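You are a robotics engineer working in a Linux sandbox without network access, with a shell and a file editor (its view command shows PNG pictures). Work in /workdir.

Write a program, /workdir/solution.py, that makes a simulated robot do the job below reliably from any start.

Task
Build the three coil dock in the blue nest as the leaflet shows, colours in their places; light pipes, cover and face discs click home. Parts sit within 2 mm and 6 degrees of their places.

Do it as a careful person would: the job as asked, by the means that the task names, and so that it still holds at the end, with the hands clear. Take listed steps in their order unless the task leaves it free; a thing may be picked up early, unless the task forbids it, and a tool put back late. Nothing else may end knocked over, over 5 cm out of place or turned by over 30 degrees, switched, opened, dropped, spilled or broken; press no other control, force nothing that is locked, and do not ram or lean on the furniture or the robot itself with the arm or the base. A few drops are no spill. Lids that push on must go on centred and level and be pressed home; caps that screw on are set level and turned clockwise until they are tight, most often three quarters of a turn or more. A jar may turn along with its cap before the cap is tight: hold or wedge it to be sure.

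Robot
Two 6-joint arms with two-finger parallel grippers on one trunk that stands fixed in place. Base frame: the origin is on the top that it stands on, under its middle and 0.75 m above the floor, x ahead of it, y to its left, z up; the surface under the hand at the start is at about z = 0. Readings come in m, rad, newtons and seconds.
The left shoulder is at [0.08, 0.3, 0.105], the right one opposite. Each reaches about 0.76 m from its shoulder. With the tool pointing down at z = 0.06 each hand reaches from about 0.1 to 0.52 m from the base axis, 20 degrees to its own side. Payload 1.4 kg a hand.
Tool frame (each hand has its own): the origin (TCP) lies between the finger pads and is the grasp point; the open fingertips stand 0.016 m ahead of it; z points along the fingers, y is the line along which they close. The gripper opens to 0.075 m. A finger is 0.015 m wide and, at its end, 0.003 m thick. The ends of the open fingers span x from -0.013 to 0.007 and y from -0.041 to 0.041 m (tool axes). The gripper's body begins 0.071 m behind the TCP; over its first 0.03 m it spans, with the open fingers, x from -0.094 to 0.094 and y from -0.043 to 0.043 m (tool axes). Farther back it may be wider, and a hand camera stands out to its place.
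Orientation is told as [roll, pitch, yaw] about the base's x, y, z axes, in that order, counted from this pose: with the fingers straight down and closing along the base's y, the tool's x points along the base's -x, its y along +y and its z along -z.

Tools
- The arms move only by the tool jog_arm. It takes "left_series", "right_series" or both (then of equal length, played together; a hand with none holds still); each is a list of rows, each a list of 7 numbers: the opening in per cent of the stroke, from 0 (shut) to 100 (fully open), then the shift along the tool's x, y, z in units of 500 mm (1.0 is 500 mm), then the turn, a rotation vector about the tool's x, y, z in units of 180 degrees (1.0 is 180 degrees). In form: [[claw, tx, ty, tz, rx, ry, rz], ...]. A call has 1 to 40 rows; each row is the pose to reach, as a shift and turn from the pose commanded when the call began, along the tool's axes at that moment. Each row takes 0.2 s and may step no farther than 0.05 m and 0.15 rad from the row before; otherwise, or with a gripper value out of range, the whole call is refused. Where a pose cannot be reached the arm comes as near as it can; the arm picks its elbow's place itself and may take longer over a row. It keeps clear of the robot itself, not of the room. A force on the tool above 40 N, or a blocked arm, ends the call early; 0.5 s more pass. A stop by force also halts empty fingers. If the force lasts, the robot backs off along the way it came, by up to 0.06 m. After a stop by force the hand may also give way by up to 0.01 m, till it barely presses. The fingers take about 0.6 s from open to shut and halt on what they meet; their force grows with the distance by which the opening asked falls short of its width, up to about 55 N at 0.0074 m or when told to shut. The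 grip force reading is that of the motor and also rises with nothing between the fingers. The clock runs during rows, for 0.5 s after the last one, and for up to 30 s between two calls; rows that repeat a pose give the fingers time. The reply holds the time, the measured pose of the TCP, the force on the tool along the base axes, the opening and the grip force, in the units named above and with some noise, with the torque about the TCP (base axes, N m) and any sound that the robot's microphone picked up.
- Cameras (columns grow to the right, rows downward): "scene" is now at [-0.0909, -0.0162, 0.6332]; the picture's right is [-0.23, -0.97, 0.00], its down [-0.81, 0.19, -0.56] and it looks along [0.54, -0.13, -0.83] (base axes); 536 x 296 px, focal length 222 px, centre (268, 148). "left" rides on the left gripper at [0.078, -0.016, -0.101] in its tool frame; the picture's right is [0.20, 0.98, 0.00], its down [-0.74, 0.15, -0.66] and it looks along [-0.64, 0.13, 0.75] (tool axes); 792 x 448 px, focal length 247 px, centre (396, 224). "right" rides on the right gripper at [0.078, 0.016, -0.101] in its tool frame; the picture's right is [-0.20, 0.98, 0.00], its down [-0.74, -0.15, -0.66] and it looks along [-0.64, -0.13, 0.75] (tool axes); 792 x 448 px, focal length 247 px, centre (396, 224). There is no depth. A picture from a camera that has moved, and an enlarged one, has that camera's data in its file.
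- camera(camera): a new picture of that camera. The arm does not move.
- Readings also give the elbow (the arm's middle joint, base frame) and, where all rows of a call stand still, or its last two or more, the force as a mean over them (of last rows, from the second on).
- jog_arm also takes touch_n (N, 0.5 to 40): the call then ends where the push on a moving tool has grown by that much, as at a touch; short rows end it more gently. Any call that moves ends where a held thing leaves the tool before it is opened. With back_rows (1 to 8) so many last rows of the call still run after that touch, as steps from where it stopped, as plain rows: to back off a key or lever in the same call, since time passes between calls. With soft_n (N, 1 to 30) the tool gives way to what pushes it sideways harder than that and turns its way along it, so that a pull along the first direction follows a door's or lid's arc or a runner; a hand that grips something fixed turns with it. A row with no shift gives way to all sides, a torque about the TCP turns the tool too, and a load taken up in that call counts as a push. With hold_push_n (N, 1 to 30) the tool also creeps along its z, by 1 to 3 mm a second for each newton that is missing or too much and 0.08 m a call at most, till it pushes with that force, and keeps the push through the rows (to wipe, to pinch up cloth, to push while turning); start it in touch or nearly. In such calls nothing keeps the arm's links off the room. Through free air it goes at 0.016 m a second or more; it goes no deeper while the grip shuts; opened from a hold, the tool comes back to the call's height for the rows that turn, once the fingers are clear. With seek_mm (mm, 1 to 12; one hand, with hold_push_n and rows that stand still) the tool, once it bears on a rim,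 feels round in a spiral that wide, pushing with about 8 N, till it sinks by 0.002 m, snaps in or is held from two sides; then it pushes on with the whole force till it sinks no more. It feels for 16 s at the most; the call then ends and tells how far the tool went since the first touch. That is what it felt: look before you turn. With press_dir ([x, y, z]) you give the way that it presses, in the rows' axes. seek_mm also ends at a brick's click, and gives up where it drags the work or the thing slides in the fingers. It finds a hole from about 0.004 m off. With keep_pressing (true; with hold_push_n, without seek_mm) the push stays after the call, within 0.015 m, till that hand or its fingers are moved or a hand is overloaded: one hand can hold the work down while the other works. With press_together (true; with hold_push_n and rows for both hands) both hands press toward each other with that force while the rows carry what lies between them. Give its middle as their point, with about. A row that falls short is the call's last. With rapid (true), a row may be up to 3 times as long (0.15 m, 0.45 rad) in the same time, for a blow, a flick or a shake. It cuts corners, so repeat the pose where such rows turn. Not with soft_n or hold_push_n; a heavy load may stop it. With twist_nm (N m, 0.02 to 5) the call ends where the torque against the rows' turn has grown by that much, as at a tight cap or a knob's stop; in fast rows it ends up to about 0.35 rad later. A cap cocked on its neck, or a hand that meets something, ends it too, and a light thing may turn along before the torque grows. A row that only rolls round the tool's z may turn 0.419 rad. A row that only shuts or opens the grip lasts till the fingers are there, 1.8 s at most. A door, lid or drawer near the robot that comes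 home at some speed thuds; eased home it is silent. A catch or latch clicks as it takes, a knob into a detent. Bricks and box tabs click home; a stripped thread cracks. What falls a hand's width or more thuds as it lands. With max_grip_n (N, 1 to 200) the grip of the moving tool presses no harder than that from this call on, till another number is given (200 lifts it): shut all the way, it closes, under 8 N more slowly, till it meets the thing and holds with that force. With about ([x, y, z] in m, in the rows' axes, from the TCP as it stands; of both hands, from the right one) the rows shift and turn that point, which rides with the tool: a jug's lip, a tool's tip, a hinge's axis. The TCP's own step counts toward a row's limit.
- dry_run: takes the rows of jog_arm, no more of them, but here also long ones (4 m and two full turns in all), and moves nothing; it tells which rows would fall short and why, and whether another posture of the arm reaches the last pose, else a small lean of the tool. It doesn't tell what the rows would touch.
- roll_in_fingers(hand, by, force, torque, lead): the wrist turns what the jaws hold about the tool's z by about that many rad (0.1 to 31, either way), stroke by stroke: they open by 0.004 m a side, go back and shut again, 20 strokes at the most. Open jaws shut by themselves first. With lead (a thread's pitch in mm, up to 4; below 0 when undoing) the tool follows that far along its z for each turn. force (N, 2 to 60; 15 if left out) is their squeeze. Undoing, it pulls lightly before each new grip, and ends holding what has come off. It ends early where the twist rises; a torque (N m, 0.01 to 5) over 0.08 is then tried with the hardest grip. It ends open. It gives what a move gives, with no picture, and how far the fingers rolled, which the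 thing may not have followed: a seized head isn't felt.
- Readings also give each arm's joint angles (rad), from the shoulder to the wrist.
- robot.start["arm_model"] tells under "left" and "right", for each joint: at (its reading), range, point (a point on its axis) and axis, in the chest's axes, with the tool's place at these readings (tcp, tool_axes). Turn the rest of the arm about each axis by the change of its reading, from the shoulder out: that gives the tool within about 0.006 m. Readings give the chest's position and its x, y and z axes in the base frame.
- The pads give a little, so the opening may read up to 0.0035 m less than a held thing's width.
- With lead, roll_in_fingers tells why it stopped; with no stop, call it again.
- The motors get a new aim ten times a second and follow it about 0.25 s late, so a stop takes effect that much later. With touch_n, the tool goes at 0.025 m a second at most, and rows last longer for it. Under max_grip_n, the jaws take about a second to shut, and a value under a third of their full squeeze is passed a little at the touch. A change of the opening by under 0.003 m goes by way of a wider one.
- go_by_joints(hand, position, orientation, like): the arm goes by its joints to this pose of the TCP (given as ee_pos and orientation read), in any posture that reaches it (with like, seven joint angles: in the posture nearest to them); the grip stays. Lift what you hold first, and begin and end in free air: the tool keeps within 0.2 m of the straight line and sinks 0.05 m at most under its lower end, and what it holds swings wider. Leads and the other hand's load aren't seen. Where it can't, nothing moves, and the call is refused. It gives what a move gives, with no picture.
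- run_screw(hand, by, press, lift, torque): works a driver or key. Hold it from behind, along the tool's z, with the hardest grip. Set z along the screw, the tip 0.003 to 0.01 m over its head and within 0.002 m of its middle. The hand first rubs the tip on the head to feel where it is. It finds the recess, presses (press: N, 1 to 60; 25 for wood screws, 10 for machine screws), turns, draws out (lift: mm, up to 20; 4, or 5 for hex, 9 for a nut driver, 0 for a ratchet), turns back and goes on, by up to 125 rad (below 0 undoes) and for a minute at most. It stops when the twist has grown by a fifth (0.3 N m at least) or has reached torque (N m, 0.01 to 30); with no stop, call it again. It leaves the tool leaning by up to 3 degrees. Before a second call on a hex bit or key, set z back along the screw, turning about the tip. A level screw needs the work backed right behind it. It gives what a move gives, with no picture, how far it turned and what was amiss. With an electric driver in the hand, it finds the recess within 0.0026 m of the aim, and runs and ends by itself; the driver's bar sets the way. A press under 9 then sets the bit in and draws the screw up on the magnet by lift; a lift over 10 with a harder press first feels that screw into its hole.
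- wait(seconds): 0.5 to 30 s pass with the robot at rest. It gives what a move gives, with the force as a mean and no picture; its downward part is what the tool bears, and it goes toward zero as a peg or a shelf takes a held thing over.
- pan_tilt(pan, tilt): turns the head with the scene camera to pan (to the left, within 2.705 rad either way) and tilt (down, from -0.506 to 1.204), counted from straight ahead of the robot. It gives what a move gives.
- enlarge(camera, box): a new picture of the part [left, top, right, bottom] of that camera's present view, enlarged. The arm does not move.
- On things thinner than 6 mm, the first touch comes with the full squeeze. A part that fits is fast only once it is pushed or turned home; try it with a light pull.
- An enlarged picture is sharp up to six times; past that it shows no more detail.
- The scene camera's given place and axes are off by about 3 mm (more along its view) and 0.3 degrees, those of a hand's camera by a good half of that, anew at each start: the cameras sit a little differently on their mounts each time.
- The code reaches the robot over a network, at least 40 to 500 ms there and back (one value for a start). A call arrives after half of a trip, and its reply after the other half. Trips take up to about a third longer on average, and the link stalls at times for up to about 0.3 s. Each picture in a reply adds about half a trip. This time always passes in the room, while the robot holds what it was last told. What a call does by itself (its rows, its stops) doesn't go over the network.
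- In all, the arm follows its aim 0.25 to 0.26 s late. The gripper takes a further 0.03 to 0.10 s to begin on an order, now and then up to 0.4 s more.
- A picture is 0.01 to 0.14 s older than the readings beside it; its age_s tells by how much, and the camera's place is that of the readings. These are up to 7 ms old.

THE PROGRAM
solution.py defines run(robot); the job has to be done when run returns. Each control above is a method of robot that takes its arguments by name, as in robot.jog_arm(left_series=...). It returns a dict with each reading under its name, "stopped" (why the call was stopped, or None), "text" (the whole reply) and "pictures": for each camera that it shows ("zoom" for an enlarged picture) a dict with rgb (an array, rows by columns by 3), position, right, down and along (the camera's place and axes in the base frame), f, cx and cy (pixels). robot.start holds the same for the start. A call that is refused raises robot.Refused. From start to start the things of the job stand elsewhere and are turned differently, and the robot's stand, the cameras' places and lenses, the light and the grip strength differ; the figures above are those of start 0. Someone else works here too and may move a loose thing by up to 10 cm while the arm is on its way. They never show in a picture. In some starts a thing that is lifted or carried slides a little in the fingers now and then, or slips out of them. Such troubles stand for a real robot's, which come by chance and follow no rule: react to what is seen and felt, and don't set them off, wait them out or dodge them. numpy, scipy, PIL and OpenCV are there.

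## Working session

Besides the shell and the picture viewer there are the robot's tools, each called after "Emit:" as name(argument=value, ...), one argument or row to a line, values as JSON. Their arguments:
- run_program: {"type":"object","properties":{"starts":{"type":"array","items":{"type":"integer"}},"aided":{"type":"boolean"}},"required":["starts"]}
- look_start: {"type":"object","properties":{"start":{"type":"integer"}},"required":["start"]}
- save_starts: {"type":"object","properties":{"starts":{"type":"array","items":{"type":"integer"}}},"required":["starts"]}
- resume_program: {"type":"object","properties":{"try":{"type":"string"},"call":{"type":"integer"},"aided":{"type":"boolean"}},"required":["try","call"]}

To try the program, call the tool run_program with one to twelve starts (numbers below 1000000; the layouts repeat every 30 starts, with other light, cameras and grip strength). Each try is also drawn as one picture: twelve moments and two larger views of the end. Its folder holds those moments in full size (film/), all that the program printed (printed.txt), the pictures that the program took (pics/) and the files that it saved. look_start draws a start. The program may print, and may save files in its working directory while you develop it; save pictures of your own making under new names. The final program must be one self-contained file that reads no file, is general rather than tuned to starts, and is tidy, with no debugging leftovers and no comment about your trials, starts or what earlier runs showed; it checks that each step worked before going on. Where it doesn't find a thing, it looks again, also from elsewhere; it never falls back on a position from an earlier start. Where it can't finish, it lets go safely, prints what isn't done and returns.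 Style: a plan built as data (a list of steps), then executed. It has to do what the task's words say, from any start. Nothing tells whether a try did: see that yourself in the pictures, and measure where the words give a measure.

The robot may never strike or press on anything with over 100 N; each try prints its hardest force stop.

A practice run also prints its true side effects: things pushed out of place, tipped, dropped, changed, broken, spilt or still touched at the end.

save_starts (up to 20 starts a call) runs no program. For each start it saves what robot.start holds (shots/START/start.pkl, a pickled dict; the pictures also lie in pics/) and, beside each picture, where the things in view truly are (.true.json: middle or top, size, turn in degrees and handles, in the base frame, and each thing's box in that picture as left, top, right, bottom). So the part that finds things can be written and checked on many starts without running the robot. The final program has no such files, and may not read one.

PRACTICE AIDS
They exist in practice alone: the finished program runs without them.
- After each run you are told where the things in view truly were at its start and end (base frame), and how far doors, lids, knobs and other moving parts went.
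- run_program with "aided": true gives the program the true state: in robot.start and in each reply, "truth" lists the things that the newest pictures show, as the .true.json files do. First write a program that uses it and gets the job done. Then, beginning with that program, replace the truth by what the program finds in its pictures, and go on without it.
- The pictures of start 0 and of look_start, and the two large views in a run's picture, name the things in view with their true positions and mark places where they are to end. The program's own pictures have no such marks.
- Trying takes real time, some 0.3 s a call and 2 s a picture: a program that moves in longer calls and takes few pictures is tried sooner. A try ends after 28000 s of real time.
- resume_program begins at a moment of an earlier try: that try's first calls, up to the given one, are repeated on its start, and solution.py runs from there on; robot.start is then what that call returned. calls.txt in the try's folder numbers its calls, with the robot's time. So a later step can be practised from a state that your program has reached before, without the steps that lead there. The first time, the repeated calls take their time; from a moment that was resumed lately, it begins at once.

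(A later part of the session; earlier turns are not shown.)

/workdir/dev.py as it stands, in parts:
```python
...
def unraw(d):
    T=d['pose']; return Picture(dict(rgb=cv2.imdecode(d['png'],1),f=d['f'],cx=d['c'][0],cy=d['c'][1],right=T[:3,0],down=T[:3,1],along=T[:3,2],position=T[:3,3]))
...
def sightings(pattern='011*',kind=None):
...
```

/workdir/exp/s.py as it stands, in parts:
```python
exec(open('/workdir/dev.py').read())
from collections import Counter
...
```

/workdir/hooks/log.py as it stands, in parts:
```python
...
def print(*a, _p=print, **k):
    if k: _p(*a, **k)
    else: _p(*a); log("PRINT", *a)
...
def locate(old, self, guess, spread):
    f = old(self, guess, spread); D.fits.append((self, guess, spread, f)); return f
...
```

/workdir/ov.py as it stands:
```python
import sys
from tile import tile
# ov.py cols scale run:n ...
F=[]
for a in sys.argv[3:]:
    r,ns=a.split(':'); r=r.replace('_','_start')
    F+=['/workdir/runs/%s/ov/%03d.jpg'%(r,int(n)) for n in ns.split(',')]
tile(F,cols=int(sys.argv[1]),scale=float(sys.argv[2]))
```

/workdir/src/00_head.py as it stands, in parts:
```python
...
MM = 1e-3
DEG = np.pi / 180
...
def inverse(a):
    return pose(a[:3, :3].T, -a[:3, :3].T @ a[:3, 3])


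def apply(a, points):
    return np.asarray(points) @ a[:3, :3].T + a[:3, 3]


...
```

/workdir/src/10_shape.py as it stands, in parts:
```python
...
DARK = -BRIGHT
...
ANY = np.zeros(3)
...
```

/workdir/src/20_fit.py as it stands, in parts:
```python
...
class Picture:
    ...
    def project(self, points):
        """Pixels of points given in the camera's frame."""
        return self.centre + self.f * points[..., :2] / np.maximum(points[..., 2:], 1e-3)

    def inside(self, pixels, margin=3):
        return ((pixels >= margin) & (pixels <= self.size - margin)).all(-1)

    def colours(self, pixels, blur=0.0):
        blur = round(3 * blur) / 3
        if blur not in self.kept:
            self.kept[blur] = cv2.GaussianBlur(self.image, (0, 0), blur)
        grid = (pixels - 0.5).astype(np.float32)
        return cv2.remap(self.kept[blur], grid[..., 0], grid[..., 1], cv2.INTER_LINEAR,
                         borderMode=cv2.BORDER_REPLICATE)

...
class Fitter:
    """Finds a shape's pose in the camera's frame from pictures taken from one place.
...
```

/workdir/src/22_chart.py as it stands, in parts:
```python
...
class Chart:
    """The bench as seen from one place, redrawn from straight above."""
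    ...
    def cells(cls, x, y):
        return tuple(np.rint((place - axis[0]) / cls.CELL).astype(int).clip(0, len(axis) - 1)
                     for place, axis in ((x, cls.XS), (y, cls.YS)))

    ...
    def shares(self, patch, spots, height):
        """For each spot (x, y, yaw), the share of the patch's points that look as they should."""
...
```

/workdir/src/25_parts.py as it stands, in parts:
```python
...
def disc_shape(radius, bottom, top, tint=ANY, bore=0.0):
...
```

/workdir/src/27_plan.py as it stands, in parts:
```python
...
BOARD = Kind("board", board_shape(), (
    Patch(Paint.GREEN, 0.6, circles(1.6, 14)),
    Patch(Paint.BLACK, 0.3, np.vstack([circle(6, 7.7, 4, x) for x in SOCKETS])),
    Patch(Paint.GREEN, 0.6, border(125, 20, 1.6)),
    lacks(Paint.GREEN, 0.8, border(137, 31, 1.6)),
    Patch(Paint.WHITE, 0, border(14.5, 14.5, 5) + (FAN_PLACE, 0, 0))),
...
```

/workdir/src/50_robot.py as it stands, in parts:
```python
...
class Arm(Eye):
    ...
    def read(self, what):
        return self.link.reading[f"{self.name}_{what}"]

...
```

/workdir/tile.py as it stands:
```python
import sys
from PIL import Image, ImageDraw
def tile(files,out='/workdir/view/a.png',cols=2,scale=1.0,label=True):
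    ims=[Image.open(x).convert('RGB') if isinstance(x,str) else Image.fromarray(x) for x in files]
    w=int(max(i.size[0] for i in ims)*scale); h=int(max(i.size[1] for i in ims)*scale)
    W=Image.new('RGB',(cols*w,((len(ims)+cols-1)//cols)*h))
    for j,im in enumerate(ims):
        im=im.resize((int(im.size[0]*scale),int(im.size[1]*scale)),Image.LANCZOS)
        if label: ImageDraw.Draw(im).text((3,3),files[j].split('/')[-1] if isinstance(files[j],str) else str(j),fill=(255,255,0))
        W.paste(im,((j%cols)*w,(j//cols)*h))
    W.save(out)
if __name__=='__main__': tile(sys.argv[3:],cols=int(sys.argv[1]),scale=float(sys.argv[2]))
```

View /workdir/runs/013_start50/film.png

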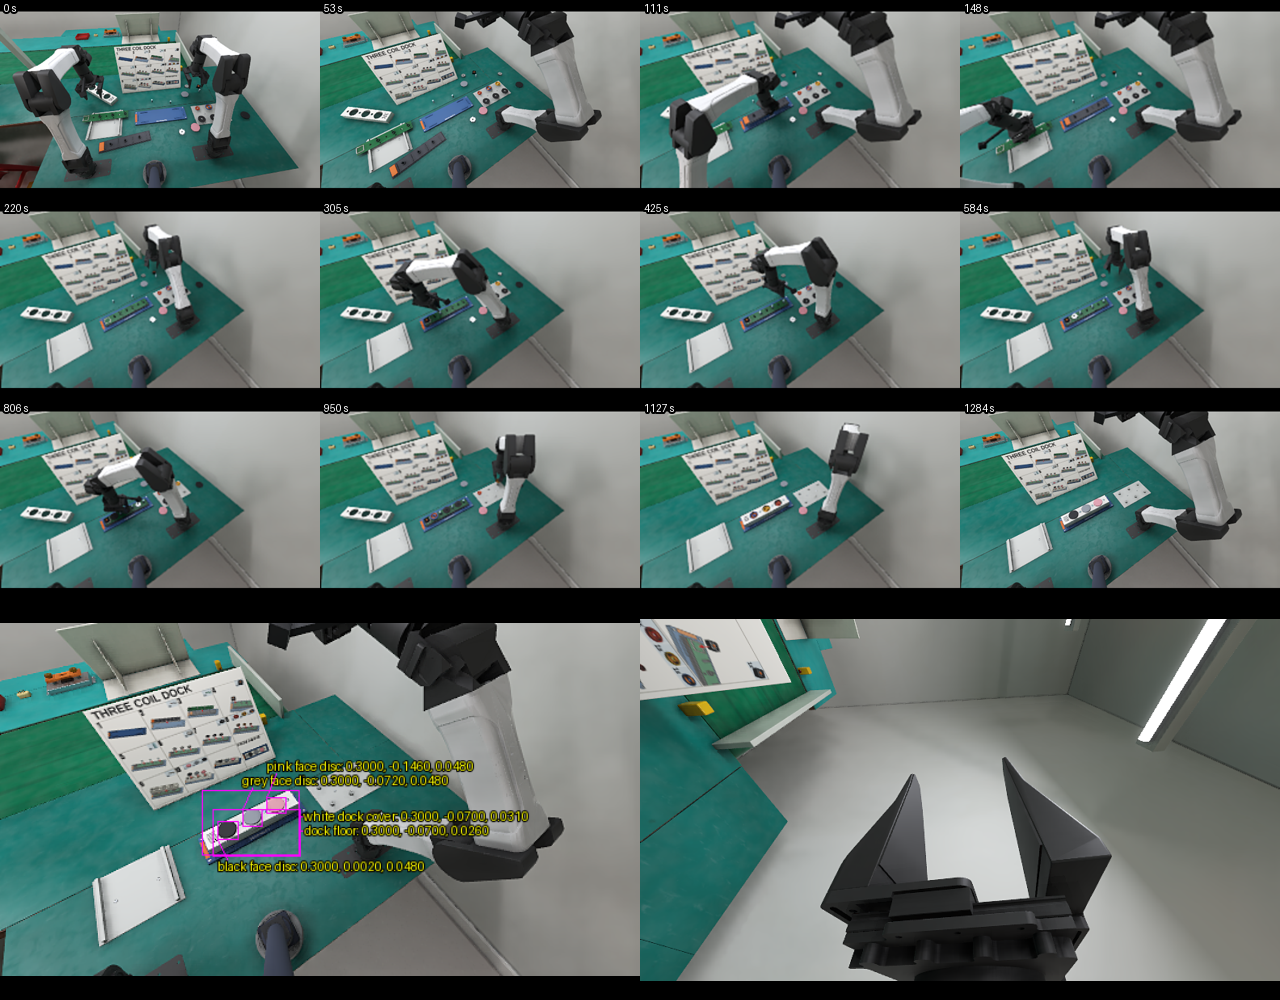

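```bash
cd /workdir; cp solution.py exp/v013.py; for s in 50 60; do grep -E "INSERT|CHECK|PRINT|PRESS|SETDOWN|SURVEYED|END|!!" runs/013_start$s/log.txt | cut -c1-110 | grep -vE "INSERT (heat|floor|board|fan|.* coil)"; done
```

```text
[37 80s] SURVEYED missing []
[62 148s] CHECK floor r(-0.5 -0.0 -0.0) t(0.2 -0.1 0.3)
[87 219s] CHECK board r(0.2 0.2 0.2) t(-0.4 0.2 0.2)
[114 297s] CHECK fan r(-0.9 0.3 0.2) t(0.2 -0.0 0.5)
[134 353s]   !! jog_arm None ['heard: snap']
[135 355s] INSERT light pipe True snap r(0.0 0.1 -0.0) t(0.5 0.2 2.0)
[139 362s] CHECK light pipe r(0.1 -0.1 0.0) t(0.0 0.0 0.4)
[157 417s]   !! jog_arm None ['heard: snap']
[158 420s] INSERT light pipe True snap r(-0.2 0.0 0.0) t(-0.6 0.0 0.9)
[162 430s] CHECK light pipe r(-0.2 0.1 0.0) t(-0.1 0.1 0.4)
[178 477s]   !! jog_arm None ['heard: snap']
[183 495s] INSERT light pipe True  r(0.2 -0.1 0.0) t(-0.0 0.1 0.3)
[187 505s] CHECK light pipe r(0.1 0.1 -0.0) t(-0.0 -0.2 0.2)
[187 505s] PRESS
[201 533s] CHECK light pipe r(0.3 0.3 -0.0) t(0.3 -0.2 -0.1)
[201 533s] PRINT Trouble: the light pipe has not clicked home.
[214 564s] PRINT Trouble: the dock is not seen clearly.
[216 570s]   !! jog_arm None ['heard: pop']
[216 570s] SETDOWN
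[239 634s]   !! jog_arm None ['heard: snap']
[240 637s] INSERT light pipe True snap r(0.1 0.1 -0.0) t(-0.3 0.2 0.7)
[244 643s] CHECK light pipe r(0.2 0.2 -0.0) t(0.0 -0.2 0.2)
[268 712s] CHECK heat sink r(0.2 -0.4 0.0) t(-0.2 -0.4 -0.1)
[292 791s] CHECK heat sink r(-0.0 0.4 0.0) t(0.5 0.1 -0.3)
[318 873s] CHECK heat sink r(-0.3 0.2 0.0) t(0.3 0.1 -0.1)
[339 939s] INSERT ferrite True  r(-0.2 -0.1 -0.0) t(-0.0 0.4 -0.1)
[343 949s] CHECK ferrite r(-0.7 -0.1 -0.0) t(0.1 0.2 0.4)
[372 1029s] INSERT ferrite True  r(-0.0 0.0 0.0) t(-0.6 0.4 -0.2)
[376 1039s] CHECK ferrite r(-0.6 -0.4 -0.0) t(-0.5 0.3 -0.3)
[400 1108s] INSERT ferrite True  r(-0.2 0.1 0.0) t(0.1 0.7 -0.2)
[404 1118s] CHECK ferrite r(-0.6 -0.3 -0.0) t(-0.1 0.5 -0.2)
[433 1194s] CHECK blue coil r(-0.4 -0.2 -0.0) t(-0.2 0.2 -0.1)
[458 1242s] CHECK yellow coil r(-0.2 -0.1 -0.0) t(-0.4 -0.2 -0.1)
[480 1283s] CHECK red coil r(-0.3 0.0 0.0) t(-0.4 0.1 -0.3)
[507 1356s]   !! jog_arm None ['heard: snap']
[508 1362s] INSERT cover True snap r(-0.1 0.1 0.1) t(0.5 -0.1 0.7)
[512 1368s] CHECK cover r(0.1 0.2 0.1) t(-0.0 -0.1 0.8)
[532 1429s]   !! jog_arm None ['heard: snap']
[533 1433s] INSERT black face disc True snap r(0.2 0.0 -0.0) t(1.0 -0.3 -0.7)
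[537 1440s] CHECK black face disc r(-0.3 0.0 0.0) t(0.2 -0.1 -0.2)
[557 1484s]   !! jog_arm None ['heard: snap']
[558 1489s] INSERT grey face disc True snap r(0.2 -0.2 0.0) t(0.4 -0.2 0.0)
[562 1497s] CHECK grey face disc r(0.0 -0.2 0.0) t(-0.0 0.1 0.0)
[579 1551s]   !! jog_arm None ['heard: snap']
[580 1555s] INSERT pink face disc True snap r(-0.2 0.0 0.0) t(0.2 -0.0 0.2)
[584 1563s] CHECK pink face disc r(-0.0 0.1 0.0) t(-0.1 0.0 -0.1)
[588 1574s] PRINT The dock is built.
[588 1574s] END cpu 78
[30 65s] SURVEYED missing []
[40 86s] PRINT Trouble: the fingers do not get down beside the floor.
[70 140s] CHECK floor r(-0.3 0.0 -0.0) t(-0.2 -0.4 0.4)
[99 214s] CHECK board r(0.1 0.3 0.1) t(-0.3 0.3 0.3)
[130 287s] CHECK fan r(-0.4 0.1 0.2) t(0.0 -0.2 0.8)
[154 358s]   !! jog_arm None ['heard: snap']
[155 360s] INSERT light pipe True snap r(-0.0 -0.1 -0.0) t(0.5 -0.2 1.2)
[159 366s] CHECK light pipe r(-0.0 -0.0 -0.0) t(0.0 -0.0 0.5)
[176 418s]   !! jog_arm None ['heard: snap']
[177 420s] INSERT light pipe True snap r(0.3 -0.0 0.0) t(0.5 -0.1 0.0)
[181 428s] CHECK light pipe r(-0.2 -0.5 -0.0) t(-0.1 0.1 0.4)
[200 489s]   !! jog_arm None ['heard: snap']
[205 505s] INSERT light pipe True  r(-0.1 -0.0 -0.0) t(-0.3 -0.5 1.1)
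[209 512s] CHECK light pipe r(-0.0 -0.0 -0.0) t(-0.1 -0.0 0.5)
[209 512s] PRESS
[223 536s] CHECK light pipe r(-0.3 0.0 0.0) t(-0.1 0.2 0.2)
[223 536s] PRINT Trouble: the light pipe has not clicked home.
[232 554s]   !! jog_arm None ['heard: pop']
[239 571s]   !! jog_arm None ['heard: snap']
[240 573s] INSERT light pipe True snap r(0.0 -0.0 0.0) t(-1.0 0.4 1.0)
[244 579s] CHECK light pipe r(-0.1 0.1 0.0) t(-0.1 0.0 0.4)
[266 640s] CHECK heat sink r(0.0 -0.2 0.0) t(0.0 -0.0 0.4)
[294 713s] CHECK heat sink r(-0.1 0.1 0.0) t(-0.1 -0.1 0.5)
[321 785s] CHECK heat sink r(-0.1 0.2 0.0) t(0.3 0.1 0.2)
[342 846s] INSERT ferrite True  r(-0.1 -0.1 -0.0) t(0.2 -0.4 0.4)
[346 853s] CHECK ferrite r(-0.5 -0.2 -0.0) t(0.1 -0.3 0.7)
[366 917s] INSERT ferrite True  r(0.3 -0.2 0.0) t(0.5 -0.2 0.1)
[370 925s] CHECK ferrite r(-0.1 -0.9 -0.0) t(0.0 -0.1 0.6)
[391 978s] INSERT ferrite True  r(-0.1 -0.2 -0.0) t(-0.5 0.4 -0.9)
[395 987s] CHECK ferrite r(-0.4 -0.3 -0.0) t(-0.4 0.2 -0.1)
[420 1045s] CHECK blue coil r(-0.0 -0.2 -0.0) t(0.1 0.3 0.1)
[446 1102s] CHECK yellow coil r(-0.1 0.0 0.0) t(-0.1 0.1 -0.1)
[469 1160s] CHECK red coil r(-0.5 -0.0 -0.0) t(0.1 -0.1 0.4)
[494 1232s]   !! jog_arm None ['heard: snap']
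[495 1237s] INSERT cover True snap r(-0.1 -0.1 0.0) t(0.0 -0.3 0.7)
[499 1242s] CHECK cover r(-0.0 0.2 -0.1) t(0.1 0.1 0.9)
[525 1300s]   !! jog_arm None ['heard: snap']
[526 1304s] INSERT black face disc True snap r(0.0 -0.1 0.0) t(0.6 -0.5 2.2)
[530 1309s] CHECK black face disc r(-0.1 -0.2 -0.0) t(0.2 -0.2 -0.3)
[546 1345s]   !! jog_arm None ['heard: snap']
[547 1348s] INSERT grey face disc True snap r(0.0 0.1 -0.0) t(0.2 0.3 0.5)
[551 1354s] CHECK grey face disc r(-0.1 -0.2 -0.0) t(0.0 0.1 0.1)
[569 1398s]   !! jog_arm None ['heard: snap']
[570 1402s] INSERT pink face disc True snap r(-0.1 -0.1 -0.0) t(-0.1 -0.1 0.2)
[574 1408s] CHECK pink face disc r(-0.2 0.1 0.0) t(0.0 0.0 0.1)
[578 1416s] PRINT The dock is built.
[578 1416s] END cpu 75
```

```bash
cd /workdir && grep -E "TAKE|INSERT|CHECK|PRINT|PRESS|SETDOWN|SURVEYED|END|!!" runs/013_start62/log.txt | cut -c1-150 | grep -vE "INSERT (heat|floor|board|fan|.* coil)|CHECK (floor|board|light|heat)|snap" | head -40; awk '/TAKE floor/{c++} c==1' runs/013_start60/log.txt | cut -c1-170 | head -14
```

```text
[37 75s] SURVEYED missing []
[37 76s] TAKE floor [0.194, 0.357, 0.007] tilt 9 to [0.299, 0.079, 0.01] left cost 0.2 pitch -0 yaw 73 -> -90
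[71 159s] TAKE board [0.313, 0.408, 0.013] tilt 0 to [0.298, 0.081, 0.022] left cost 0.5 pitch -0 yaw -90 -> -90
[95 225s] TAKE fan [0.517, -0.352, -0.0] tilt 0 to [0.297, 0.195, 0.024] right cost 3.3 pitch 28 yaw 7 -> 90
[103 253s] PRINT Trouble: the fan is not where it was seen.
[129 283s] SURVEYED missing []
[129 283s] TAKE fan [0.444, -0.358, 0.0] tilt 0 to [0.297, 0.195, 0.024] right cost 3.3 pitch 28 yaw 6 -> 90
[158 361s] CHECK fan r(-0.2 0.2 0.2) t(-0.2 -0.5 0.2)
[159 363s] TAKE light pipe [0.145, 0.063, -0.0] tilt 0 to [0.297, 0.116, 0.024] left cost 0.4 pitch -0 yaw -75 -> -45
[185 442s] TAKE light pipe [0.2, 0.161, 0.0] tilt 0 to [0.297, 0.043, 0.024] left cost 0.4 pitch -0 yaw -30 -> -45
[216 515s] TAKE light pipe [0.202, -0.093, 0.0] tilt 0 to [0.298, -0.031, 0.024] right cost 0.4 pitch -0 yaw 60 -> 45
[246 596s] TAKE heat sink [0.386, 0.108, -0.0] tilt 0 to [0.297, 0.153, 0.023] left cost 1.0 pitch -0 yaw -21 -> -60
[273 681s] TAKE heat sink [0.468, 0.048, -0.0] tilt 0 to [0.297, 0.079, 0.024] left cost 1.4 pitch -0 yaw -143 -> -60
[299 754s] TAKE heat sink [0.519, -0.213, -0.0] tilt 0 to [0.297, 0.005, 0.024] right cost 1.4 pitch -8 yaw -98 -> -60
[337 866s] TAKE ferrite [0.234, -0.154, 0.014] tilt 1 to [0.297, 0.153, 0.033] left cost 0.8 pitch -0 yaw 45 -> -75
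[360 941s] INSERT ferrite True  r(0.2 -0.3 0.0) t(0.3 0.4 -0.6)
[364 949s] CHECK ferrite r(0.2 0.0 -0.0) t(0.0 -0.2 0.4)
[365 951s] TAKE ferrite [0.234, -0.229, 0.015] tilt 0 to [0.297, 0.079, 0.034] right cost 0.5 pitch -0 yaw 0 -> -60
[383 1001s] INSERT ferrite False  r(-0.9 2.0 0.0) t(-1.2 -0.8 6.9)
[394 1031s] INSERT ferrite True  r(0.0 0.4 -0.0) t(-0.5 -0.7 1.1)
[398 1045s] CHECK ferrite r(-9.9 -4.1 -0.4) t(-2.9 -0.5 6.3)
[398 1045s] PRINT Trouble: the ferrite does not sit right.
[399 1047s] TAKE ferrite [0.295, 0.081, 0.04] tilt 11 to [0.297, 0.079, 0.034] left cost 0.3 pitch -0 yaw -120 -> -90
[412 1083s] PRINT Trouble: the fingers did not close on the ferrite.
[413 1086s] TAKE ferrite [0.295, 0.082, 0.041] tilt 11 to [0.297, 0.079, 0.034] left cost 0.3 pitch -0 yaw -90 -> -90
[422 1104s] PRINT Trouble: the fingers did not close on the ferrite.
[423 1107s] TAKE ferrite [0.294, 0.085, 0.042] tilt 10 to [0.297, 0.079, 0.034] left cost 0.3 pitch -0 yaw 60 -> 60
[426 1117s] PRINT Trouble: the ferrite is not where it was seen.
[574 1371s] SURVEYED missing ['ferrite']
[574 1371s] TAKE ferrite [0.234, -0.305, 0.015] tilt 0 to [0.297, 0.079, 0.034] right cost 0.6 pitch 8 yaw -45 -> 60
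[603 1443s] INSERT ferrite False  r(0.0 -0.1 0.0) t(-0.1 0.1 3.0)
[613 1471s] INSERT ferrite True  r(-0.1 -0.4 -0.0) t(0.2 0.1 1.9)
[617 1478s] CHECK ferrite r(-0.2 -0.7 -0.0) t(0.3 -0.3 2.1)
[757 1751s] SURVEYED missing ['ferrite']
[757 1751s] PRINT Trouble: no ferrite is found that an arm can bring.
[897 2017s] SURVEYED missing ['ferrite']
[897 2017s] PRINT Trouble: no ferrite is found that an arm can bring.
[1039 2317s] SURVEYED missing ['ferrite']
[1039 2317s] PRINT Trouble: no ferrite is found that an arm can bring.
[1180 2720s] SURVEYED missing ['ferrite']
[30 65s] TAKE floor [0.238, 0.042, 0.009] tilt 5 to [0.298, -0.019, 0.01] right cost 0.2 pitch -0 yaw -20 -> 60
[32 73s]   move right n=40  at [264.8 -50.3 144.1] err [-0.5  1.3  0.3] dq [ 1  3 -5  2 -7 -6] F [-0. -1. -0.] w 75.0
[33 75s]   see#23 right nest  OK 0.88 n=236 r(0.7 0.6 -3.2) t(-4.0 4.5 -0.7) cpu 0.3
[34 78s]   move right n=21  at [227.6  38.6  77.4] err [-1.4  0.7 -1.9] dq [  3  -1  10 -10  -3   3] F [ 1. -0.  1.] w 37.8
[35 80s]   see#24 right floor  OK 0.82 0.82 n=335 r(0.1 -0.1 -0.1) t(2.4 -2.4 2.9) cpu 0.6
[36 81s]   move right n=5  at [227.5  39.8  63.9] err [-1.   0.8 -0.7] dq [ 2  4 -3  2 -3  3] F [-0. -1. -0.] w 17.9
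[37 82s]   see#25 right floor  OK 0.82 n=356 r(-0.1 0.0 -0.1) t(0.2 -0.2 0.2) cpu 0.1
[38 83s]   move right n=7  at [229.4  39.2  42. ] err [-0.1 -1.  -1.8] dq [-3  0  8 -6 -3  1] F [1. 2. 1.] w 17.9
[39 85s]   see#26 right floor  OK 0.80 n=324 r(-0.0 0.0 -0.0) t(0.4 -0.2 0.3) cpu 0.1
[40 86s]   move right n=2  at [228.5  40.4  46.4] err [-0.9  0.2  2.4] dq [ 1 -3 -6  9 -3  0] F [-0. -0. -1.] w 17.9
[40 86s] PRINT Trouble: the fingers do not get down beside the floor.
[41 87s]   move right n=10  at [228.2  41.   76.8] err [-0.4  0.6  0.4] dq [ 2  3 -6  5  0  0] F [ 0. -0. -1.] w 17.9
```

```bash
cd /workdir && head -60 runs/013_start67/log.txt | cut -c1-200 | grep -v "try.*0\.9[0-9]$" | grep -v "see#.*scene.*OK 0.9"
```

```text
[1 1s]   grip left 75.0 -> 74.9 N 0.0
[3 3s]   grip right 75.0 -> 75.2 N 0.0
[7 11s]   move left n=41  at [294.7 259.  533.8] err [ 0.8  2.4 -1.4] dq [-9 -2  5 -1  2  1] F [ 0. -1. -2.] w 74.9
[10 18s]   move right n=41  at [ 294.2 -256.4  534.2] err [ 0.3  0.2 -1. ] dq [ 2  1 -1  4  2 -1] F [0. 1. 1.] w 75.2
[20 27s] SCAN 1 scene 8
[20 28s]   try scene nest [0.3  0.23] yaw -90 0.85
[20 29s]   try scene nest [0.3  0.22] yaw 90 0.82
[20 31s]   try scene leaflet [0.62 0.52] yaw -67 0.64
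[20 33s]   see#2 scene nest  OK 0.85 n=378 r(0.0 0.0 0.5) t(-1.2 1.9 -0.5) cpu 0.2
[20 37s]   try scene cover [0.43 0.63] yaw -83 0.61
[20 41s]   try scene light pipe [0.44 0.09] yaw 0 0.85
[20 41s]   try scene light pipe [0.44 0.21] yaw 0 0.87
[20 41s]   try scene light pipe [0.21 0.22] yaw 0 0.84
[20 42s]   try scene light pipe [0.31 0.68] yaw 0 0.79
[20 42s]   try scene light pipe [0.34 0.66] yaw 0 0.80
[20 42s]   try scene light pipe [0.31 0.67] yaw 0 0.76
[20 43s]   try scene light pipe [0.34 0.67] yaw 0 0.80
[20 43s]   try scene light pipe [0.32 0.68] yaw 0 0.79
[20 45s]   try scene heat sink [0.27 0.47] yaw 0 0.63
[20 45s]   try scene heat sink [0.29 0.47] yaw 0 0.65
[20 50s]   try scene grey face disc [ 0.31 -0.12] yaw 0 0.74
[20 53s]   see#18 scene light pipe  OK 0.87 n=105 r(0.2 -0.1 -0.0) t(3.2 1.0 1.1) cpu 0.1
[20 53s]   see#19 scene light pipe  OK 0.85 n=106 r(0.0 -0.3 -0.0) t(3.4 0.6 -0.1) cpu 0.1
[30 68s] SCAN 2 scene 8
[30 69s]   try scene light pipe [0.21 0.22] yaw 0 0.83
[30 69s]   try scene light pipe [0.33 0.37] yaw 0 0.62
[30 69s]   try scene light pipe [0.05 0.  ] yaw 0 0.57
```

```bash
cd /workdir && sed -n '/^\[365 /,/^\[399 /p' runs/013_start62/log.txt | cut -c1-150; sed -n '/^\[95 /,/^\[103 /p' runs/013_start62/log.txt | cut -c1-150; grep -E "FAIL" runs/013_start67/log.txt | head -3| cut -c1-150;  grep -E "FAIL" runs/013_start50/log.txt | head -3| cut -c1-150
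```

```text
[365 951s]   move left n=3  at [296.8 155.3  70.6] err [ 0.3 -0.3 -0.2] dq [ 0  2 -2  0  0  2] F [ 0. -1. -1.] w 51.4
[365 951s] TAKE ferrite [0.234, -0.229, 0.015] tilt 0 to [0.297, 0.079, 0.034] right cost 0.5 pitch -0 yaw 0 -> -60
[367 960s]   move left n=43  at [293.  255.2 534.9] err [-0.9 -1.4 -0.3] dq [16 -2 -1  2 13 -8] F [ 1.  0. -1.] w 51.4
[368 965s]   move right n=31  at [ 231.3 -228.1   55.5] err [0.1 1.3 0.1] dq [ 0 -1  0 -2 -8 -4] F [0. 0. 0.] w 73.8
[369 966s]   see#206 right ferrite  OK 0.91 n=66 r(-0.9 0.5 -0.1) t(-1.4 -2.5 0.4) cpu 0.1
[370 968s]   move right n=6  at [ 230.9 -228.3   37.9] err [-0.1  1.1 -0.7] dq [ 4  5 -1 -1 -3  0] F [ 2. -0.  0.] w 54.2
[371 969s]   see#207 right ferrite  OK 0.93 n=66 r(-0.2 0.0 0.0) t(-0.7 0.2 0.7) cpu 0.1
[372 971s]   move right n=4  at [ 230.3 -228.9   27.3] err [-0.5  0.3 -0.8] dq [-3  1  3 -3 -7 -1] F [-0.  0.  0.] w 54.2
[373 972s]   see#208 right ferrite  OK 0.93 n=66 r(-0.1 0.0 0.1) t(-0.5 0.4 0.0) cpu 0.1
[374 974s]   grip right 0.0 -> 43.2 N 15.9
[375 978s]   move right n=9  at [ 230.  -230.1   55.7] err [-0.6 -0.9  0.7] dq [-2 -3 -1  5  2 -2] F [ 0.  0. -1.] w 43.2
[376 979s]   see#209 right ferrite HELD OK 0.95 n=56 r(-0.3 -0.2 0.0) t(-0.1 -0.1 0.2) cpu 0.1
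[378 991s]   move right n=47  at [294.9  80.7  65.3] err [-0.7 -0.9 -1.8] dq [ 0  2  4  0  0 -3] F [-0.  2. -0.] w 43.2
[379 992s]   see#210 right nest  OK 0.80 n=375 r(-0.2 0.4 0.1) t(-1.4 -1.4 1.0) cpu 0.1
[379 992s]   see#211 right ferrite HELD OK 0.79 0.81 n=56 r(-0.3 -0.0 0.0) t(-0.2 -0.0 0.2) cpu 0.1
[380 994s]   move right n=4  at [295.6  82.   55.9] err [ 0.1  0.6 -1.1] dq [-1  4 -1 -1 -4  2] F [1. 1. 0.] w 43.2
[381 996s]   see#212 right nest  OK 0.80 n=436 r(-0.0 0.2 -0.0) t(-0.5 0.2 0.5) cpu 0.1
[381 996s]   see#213 right ferrite HELD OK 0.72 0.72 n=56 r(-0.2 0.0 -0.0) t(-0.1 0.0 0.2) cpu 0.2
[382 1000s]   move right n=7  at [295.1  81.1  48.6] err [-0.4 -0.3  0.6] dq [-1 -1 -1  4 -2  3] F [1. 1. 0.] w 43.2
[383 1001s]   see#214 right nest  OK 0.79 n=468 r(-0.1 0.1 -0.0) t(0.0 -0.2 -0.1) cpu 0.1
[383 1001s]   see#215 right ferrite HELD OK 0.55 0.66 n=56 r(-0.8 1.9 -0.4) t(-1.4 -0.4 3.0) cpu 0.2
[383 1001s] INSERT ferrite False  r(-0.9 2.0 0.0) t(-1.2 -0.8 6.9)
[384 1003s]   move right n=3  at [296.3  81.2  55.8] err [-0.   0.5  1.8] dq [-2  0 -6  5 -7  1] F [ 0. -0. -0.] w 43.2
[385 1004s]   see#216 right nest  OK 0.79 n=402 r(-0.1 0.2 -0.0) t(-0.3 -0.6 0.3) cpu 0.1
[385 1005s]   see#217 right ferrite HELD OK 0.77 0.82 n=56 r(-0.2 -0.1 0.4) t(-0.1 0.4 -0.6) cpu 0.2
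[386 1006s]   move right n=2  at [296.1  79.7  52.5] err [ 0.  -0.9 -1.1] dq [-1 -2  7 -5 -1 -1] F [1. 2. 0.] w 43.2
[387 1007s]   see#218 right nest  OK 0.79 n=415 r(0.1 0.1 0.0) t(0.0 0.3 0.4) cpu 0.1
[387 1008s]   see#219 right ferrite HELD OK 0.71 0.71 n=56 r(0.2 -0.1 0.1) t(-0.1 0.1 -0.2) cpu 0.2
[388 1009s]   move right n=2  at [295.9  81.1  53.6] err [-0.2  0.5 -0.1] dq [ 0  0  1 -2 -2  1] F [-1. -1. -0.] w 43.2
[389 1011s]   see#220 right nest  OK 0.79 n=434 r(-0.0 0.0 0.1) t(-0.3 -0.4 -0.6) cpu 0.1
[389 1011s]   see#221 right ferrite HELD OK 0.74 0.76 n=56 r(0.0 0.1 0.1) t(-0.0 0.1 -0.2) cpu 0.2
[390 1015s]   move right n=7  at [295.2  80.3  45.8] err [-0.8 -0.2 -0. ] dq [-1 -3  6 -3 -5  2] F [-0. -0. -0.] w 43.2
[391 1016s]   see#222 right nest  OK 0.79 n=475 r(-0.0 -0.0 -0.0) t(0.2 0.1 -0.3) cpu 0.1
[391 1016s]   see#223 right ferrite HELD OK 0.59 0.69 n=53 r(-0.1 -0.2 0.0) t(-0.5 0.0 0.6) cpu 0.2
[392 1025s]   move right n=3 push 3 at [294.7  80.6  42.8] err [-1.3  0.2  0.4] dq [ 0 -5  8 -5 -7  1] F [1. 1. 8.] w 43.2
[393 1027s]   see#224 right nest  OK 0.79 n=473 r(-0.0 -0.1 0.1) t(-0.1 -0.5 -0.9) cpu 0.1
[393 1028s]   see#225 right ferrite HELD FAIL 0.52 0.59 n=57 r(-0.9 -9.4 -0.3) t(-3.1 -0.4 3.3) cpu 0.2
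[394 1031s]   see#226 right ferrite HELD OK 0.59 0.63 n=53 r(0.0 -0.1 0.0) t(-0.1 0.1 0.2) cpu 0.2
[394 1031s] INSERT ferrite True  r(0.0 0.4 -0.0) t(-0.5 -0.7 1.1)
[395 1037s]   grip right 52.0 -> 51.8 N 0.1
[396 1042s]   move right n=8  at [296.2  78.5  62.2] err [0.8 0.2 0.4] dq [-3  4 -7  4 -4 -2] F [-0. -1. -0.] w 51.8
[397 1043s]   see#227 right nest  OK 0.79 n=520 r(-0.0 0.1 -0.0) t(-0.0 -0.3 0.8) cpu 0.1
[398 1045s]   see#228 right ferrite  OK 0.55 0.67 n=66 r(-9.9 -4.2 0.0) t(-3.2 -0.4 6.8) cpu 0.3
[398 1045s] CHECK ferrite r(-9.9 -4.1 -0.4) t(-2.9 -0.5 6.3)
[398 1045s] PRINT Trouble: the ferrite does not sit right.
[399 1047s]   move right n=10  at [297.1  78.   92.3] err [ 0.7 -0.4  1. ] dq [-3  0 -3  3 -2 -2] F [-1. -1.  0.] w 51.8
[95 225s]   move left n=3  at [301.4  84.1  65.7] err [0.5 0.3 0.1] dq [-1 -1  1 -1  1 -1] F [-0.  0. -0.] w 56.7
[95 225s] TAKE fan [0.517, -0.352, -0.0] tilt 0 to [0.297, 0.195, 0.024] right cost 3.3 pitch 28 yaw 7 -> 90
[97 235s]   move left n=48  at [291.4 256.2 536.6] err [-2.6 -0.4  1.4] dq [-10   0 -10  10 -16  -1] F [ 0. -0. -0.] w 56.7
[99 243s]   move right n=51  at [271.3  43.2 144. ] err [-1.   0.3  1.4] dq [ 0 -4  0  1 -6 -2] F [-0.  0.  0.] w 75.0
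[100 245s]   see#60 right nest  OK 0.83 n=797 r(0.1 1.9 3.0) t(-14.1 -2.1 2.4) cpu 0.5
[101 250s]   move right n=38  at [ 511.  -353.9   51.6] err [-0.3 -1.5 -0.3] dq [-4  2 -3  4 -2 -4] F [-0.  0. -0.] w 56.1
[102 252s]   see#61 right fan  FAIL 0.14 0.18 n=106 r(-0.3 0.3 -6.9) t(-7.4 26.1 0.3) cpu 0.3
[103 253s]   see#62 right fan  FAIL 0.16 0.20 n=106 r(0.3 0.3 -9.0) t(-6.6 -22.2 -2.2) cpu 0.3
[213 562s]   see#107 right nest  FAIL 0.46 n=833 r(0.0 0.1 -0.1) t(-0.2 0.3 0.0) cpu 0.1
[214 564s]   see#108 right nest  FAIL 0.46 n=832 r(0.0 0.1 -0.1) t(-0.2 0.4 0.1) cpu 0.1
```

```bash
cd /workdir && cat > /tmp/m.py <<'E'
exec(open('/workdir/dev.py').read())
ims=[]
for a in sys.argv[1:]:
    r,ns=a.split(':'); 
    X,Y=np.meshgrid(np.arange(.78,-.05,-.0022),np.arange(.85,-.8,-.0022),indexing='ij'); P=np.stack([X,Y,X*0+.005],-1)
    for n in ns.split(','):
        out=np.zeros(X.shape+(3,)); S=pickle.load(open('/workdir/runs/%s/scan%s.pkl'%(r.replace('_','_start'),n),'rb'))
        for t in S['pics']:
            p=unraw(t); L=apply(inverse(S['camera']),P); px=p.project(L); m=p.inside(px,1)&(L[...,2]>0); out[m]=p.colours(px,.7)[m]
        ims.append(out.astype('uint8'))
tile(ims,cols=2)
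E
python /tmp/m.py 013_67:1,2 013_62:1,2
```

```text
(no output)
```

View /workdir/view/a.png

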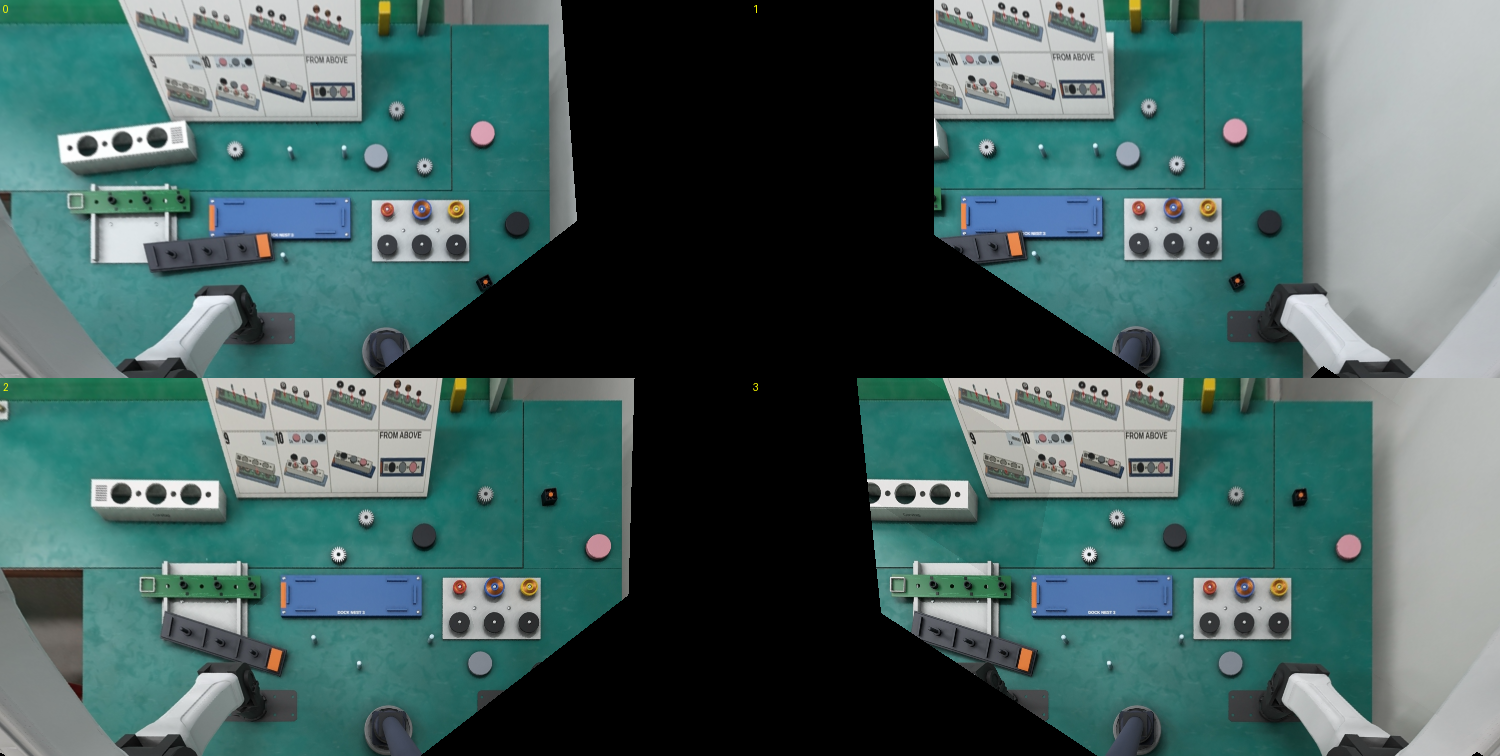

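```bash
cd /workdir && python ov.py 2 0.8 013_62:213,215,225,228 013_50:107 013_62:227; sed -n '60,90p' runs/013_start67/log.txt | cut -c1-150 | grep -v "scene.*OK"
```

```text
[30 69s]   try scene light pipe [0.05 0.  ] yaw 0 0.57
[30 69s]   try scene light pipe [0.02 0.05] yaw 0 0.60
[30 69s]   try scene light pipe [0.33 0.08] yaw 0 0.76
[30 70s]   try scene light pipe [ 0.2  -0.18] yaw 0 0.72
[30 70s]   try scene light pipe [ 0.33 -0.18] yaw 0 0.71
[31 75s]   move left n=33  at [280.2 232.  149.6] err [-1.6 -0.2 -1. ] dq [3 0 5 2 0 1] F [-0.  0. -0.] w 74.9
[32 77s]   see#21 left nest  OK 0.91 n=341 r(-0.5 1.1 -0.2) t(-4.0 2.5 -3.7) cpu 0.3
[33 80s]   move left n=21  at [167.4 231.1 145. ] err [ 0.5 -1.4  0.3] dq [ 9  2 -2 -2  3  6] F [1. 0. 1.] w 74.9
[39 85s] SCAN 3 left 6
[39 85s]   see#22 left nest  OK 0.88 n=269 r(-0.2 0.0 0.3) t(-0.1 1.4 -0.3) cpu 0.3
[39 86s]   try left light pipe [0.21 0.22] yaw 0 0.84
[39 86s]   try left light pipe [0.35 0.46] yaw 0 0.58
[39 86s]   try left light pipe [0.35 0.57] yaw 0 0.65
[39 87s]   try left light pipe [0.32 0.37] yaw 0 0.58
[39 87s]   try left light pipe [0.35 0.55] yaw 0 0.61
[39 87s]   see#23 left light pipe  OK 0.84 n=105 r(-0.1 -0.1 -0.0) t(1.2 -0.7 0.3) cpu 0.1
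[40 92s]   move left n=27  at [175.1  36.2 144.9] err [-0.2 -1.4  0.2] dq [ 2  2 -3 -2 -1  0] F [-1.  3. -1.] w 74.9
[46 98s] SCAN 4 left 6
[46 98s]   see#24 left nest  OK 0.88 n=163 r(0.1 -0.5 0.1) t(1.3 -0.5 -0.2) cpu 0.3
[46 98s] PRINT Trouble: the right hand does not see the nest.
[48 106s]   move left n=43  at [290.9 256.9 537.9] err [-3.   0.2  2.7] dq [-4 -5 -4 -2 -4 -6] F [ 0. -0. -1.] w 74.9
[58 114s] SCAN 5 scene 8
[68 121s] SCAN 6 scene 8
[70 129s]   move left n=43  at [174.8  38.9 143.8] err [-0.5  1.3 -0.8] dq [ 0 -3  7 -1 -1 -3] F [0. 0. 0.] w 74.9
[76 136s] SCAN 7 left 6
[76 136s]   see#27 left nest  OK 0.88 n=165 r(0.0 -0.3 0.1) t(0.5 -0.1 -0.3) cpu 0.3
[76 136s] PRINT Trouble: the right hand does not see the nest.
[78 144s]   move left n=43  at [292.4 258.1 537.8] err [-1.5  1.5  2.6] dq [-17   0  -7   0 -15  -2] F [ 1. -0. -2.] w 74.9
[88 151s] SCAN 8 scene 8
```

View /workdir/view/a.png

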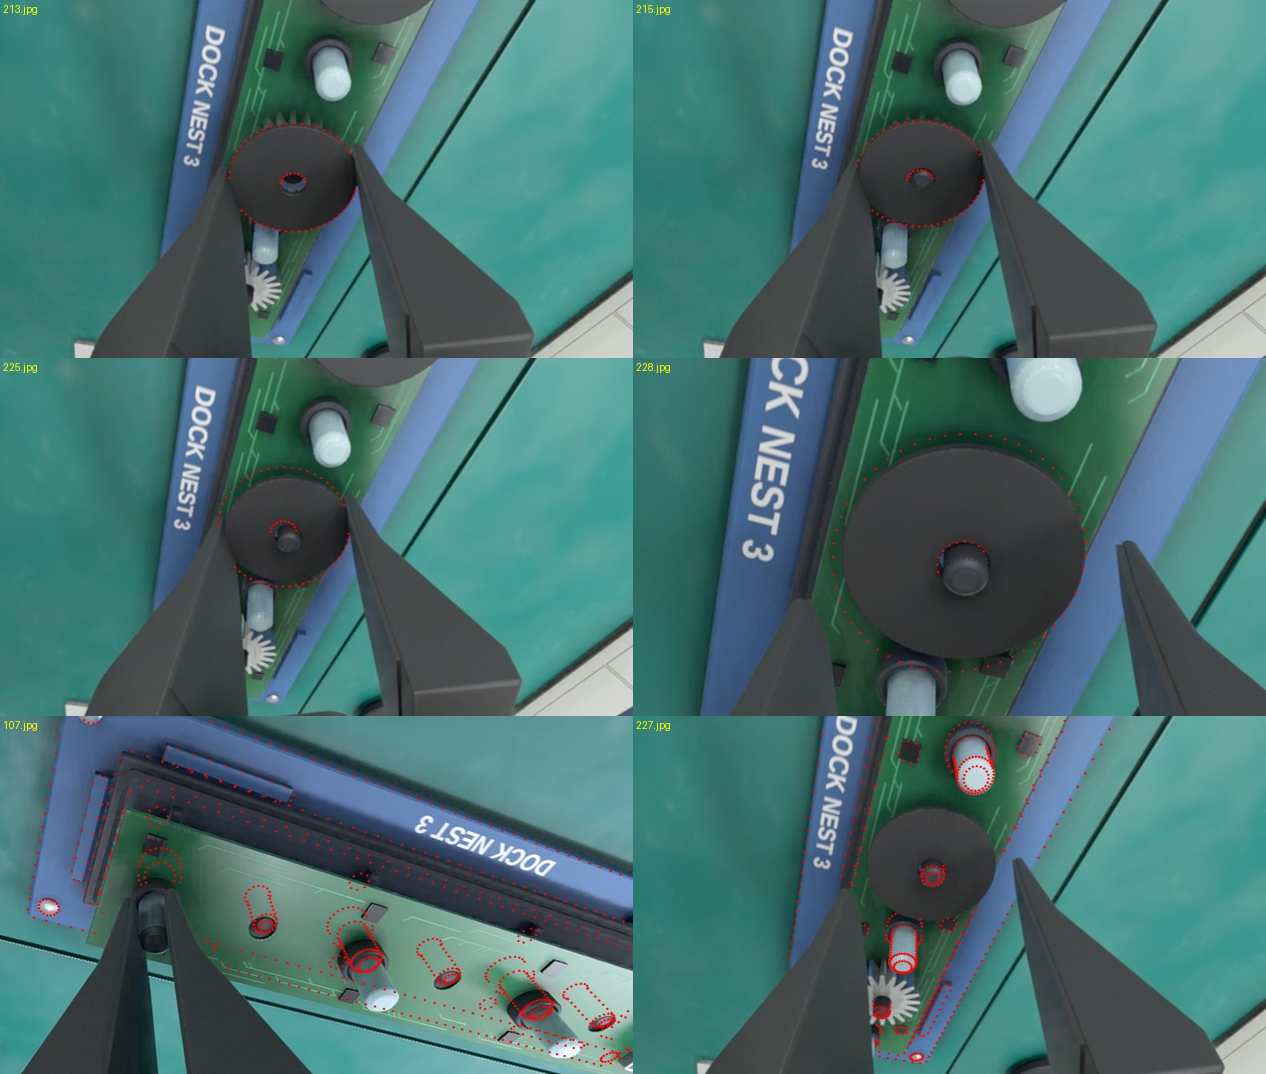

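```bash
cd /workdir && grep -E "board|SCAN" runs/013_start67/log.txt | head -8 | cut -c1-120; cat > /tmp/f.py <<'E'
exec(open('/workdir/dev.py').read())
D=[d for d in sightings('013*','ferrite') if d['eye']!='scene']
def mk(t,inner=ANY):
    s=disc_shape(21.9,0.2,1.8,t,4.35); return s
NEUTRAL=np.array([.55,-.75,.1])
for name,s in (('dark',mk(DARK)),('any',mk(ANY))):
    R=[Fitter(d['pictures'],s,d['blinds']).locate(d['guess'],d['spread']) for d in D]
    print(name,np.percentile([r.support for r in R],[0,5,25,50,75]).round(2),[(d['name'],round(r.support,2),round(np.linalg.norm(r.step[3:])/MM,1)) for d,r in zip(D,R) if d['name'] in ('013_62:215','013_62:225','013_62:228','013_62:223') or (r.support<.68 and name=='any')])
E
python /tmp/f.py
cat > /tmp/g.py <<'E'
exec(open('/workdir/dev.py').read())
S=pickle.load(open('/workdir/runs/013_start67/scan1.pkl','rb')); ch=Chart([unraw(p) for p in S['pics']],S['camera'])
print([round(float(ch.shares(p,np.array([[.333,.554,-89*DEG]]),.014)[0]),2) for p in BOARD.looks])
c=Chart.cells(np.array([.345,.345,.35,.33]),np.array([.56,.6,.5,.63])); print([t[c] for t in ch.tones])
E
python /tmp/g.py
```

```text
[20 27s] SCAN 1 scene 8
[30 68s] SCAN 2 scene 8
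[39 85s] SCAN 3 left 6
[46 98s] SCAN 4 left 6
[58 114s] SCAN 5 scene 8
[68 121s] SCAN 6 scene 8
[76 136s] SCAN 7 left 6
[88 151s] SCAN 8 scene 8
dark [0.55 0.65 0.73 0.83 0.93] [('013_62:215', np.float64(0.68), np.float64(3.8)), ('013_62:223', np.float64(0.6), np.float64(0.8)), ('013_62:225', np.float64(0.59), np.float64(4.5)), ('013_62:228', np.float64(0.69), np.float64(7.6))]
any [0.66 0.75 0.87 0.9  0.93] [('013_62:215', np.float64(0.84), np.float64(0.4)), ('013_62:223', np.float64(0.77), np.float64(0.2)), ('013_62:225', np.float64(0.82), np.float64(2.0)), ('013_62:228', np.float64(0.83), np.float64(1.2)), ('013_62:231', np.float64(0.66), np.float64(3.1)), ('013_62:232', np.float64(0.66), np.float64(1.0))]
[1.0, 0.5, 0.44, 1.0, 0.53]
[array([-0.642, -0.614, -0.72 , -0.392], dtype=float32), array([-0.31 , -0.265, -0.354, -0.204], dtype=float32), array([ 0.029, -0.667, -0.043,  0.257], dtype=float32)]
```

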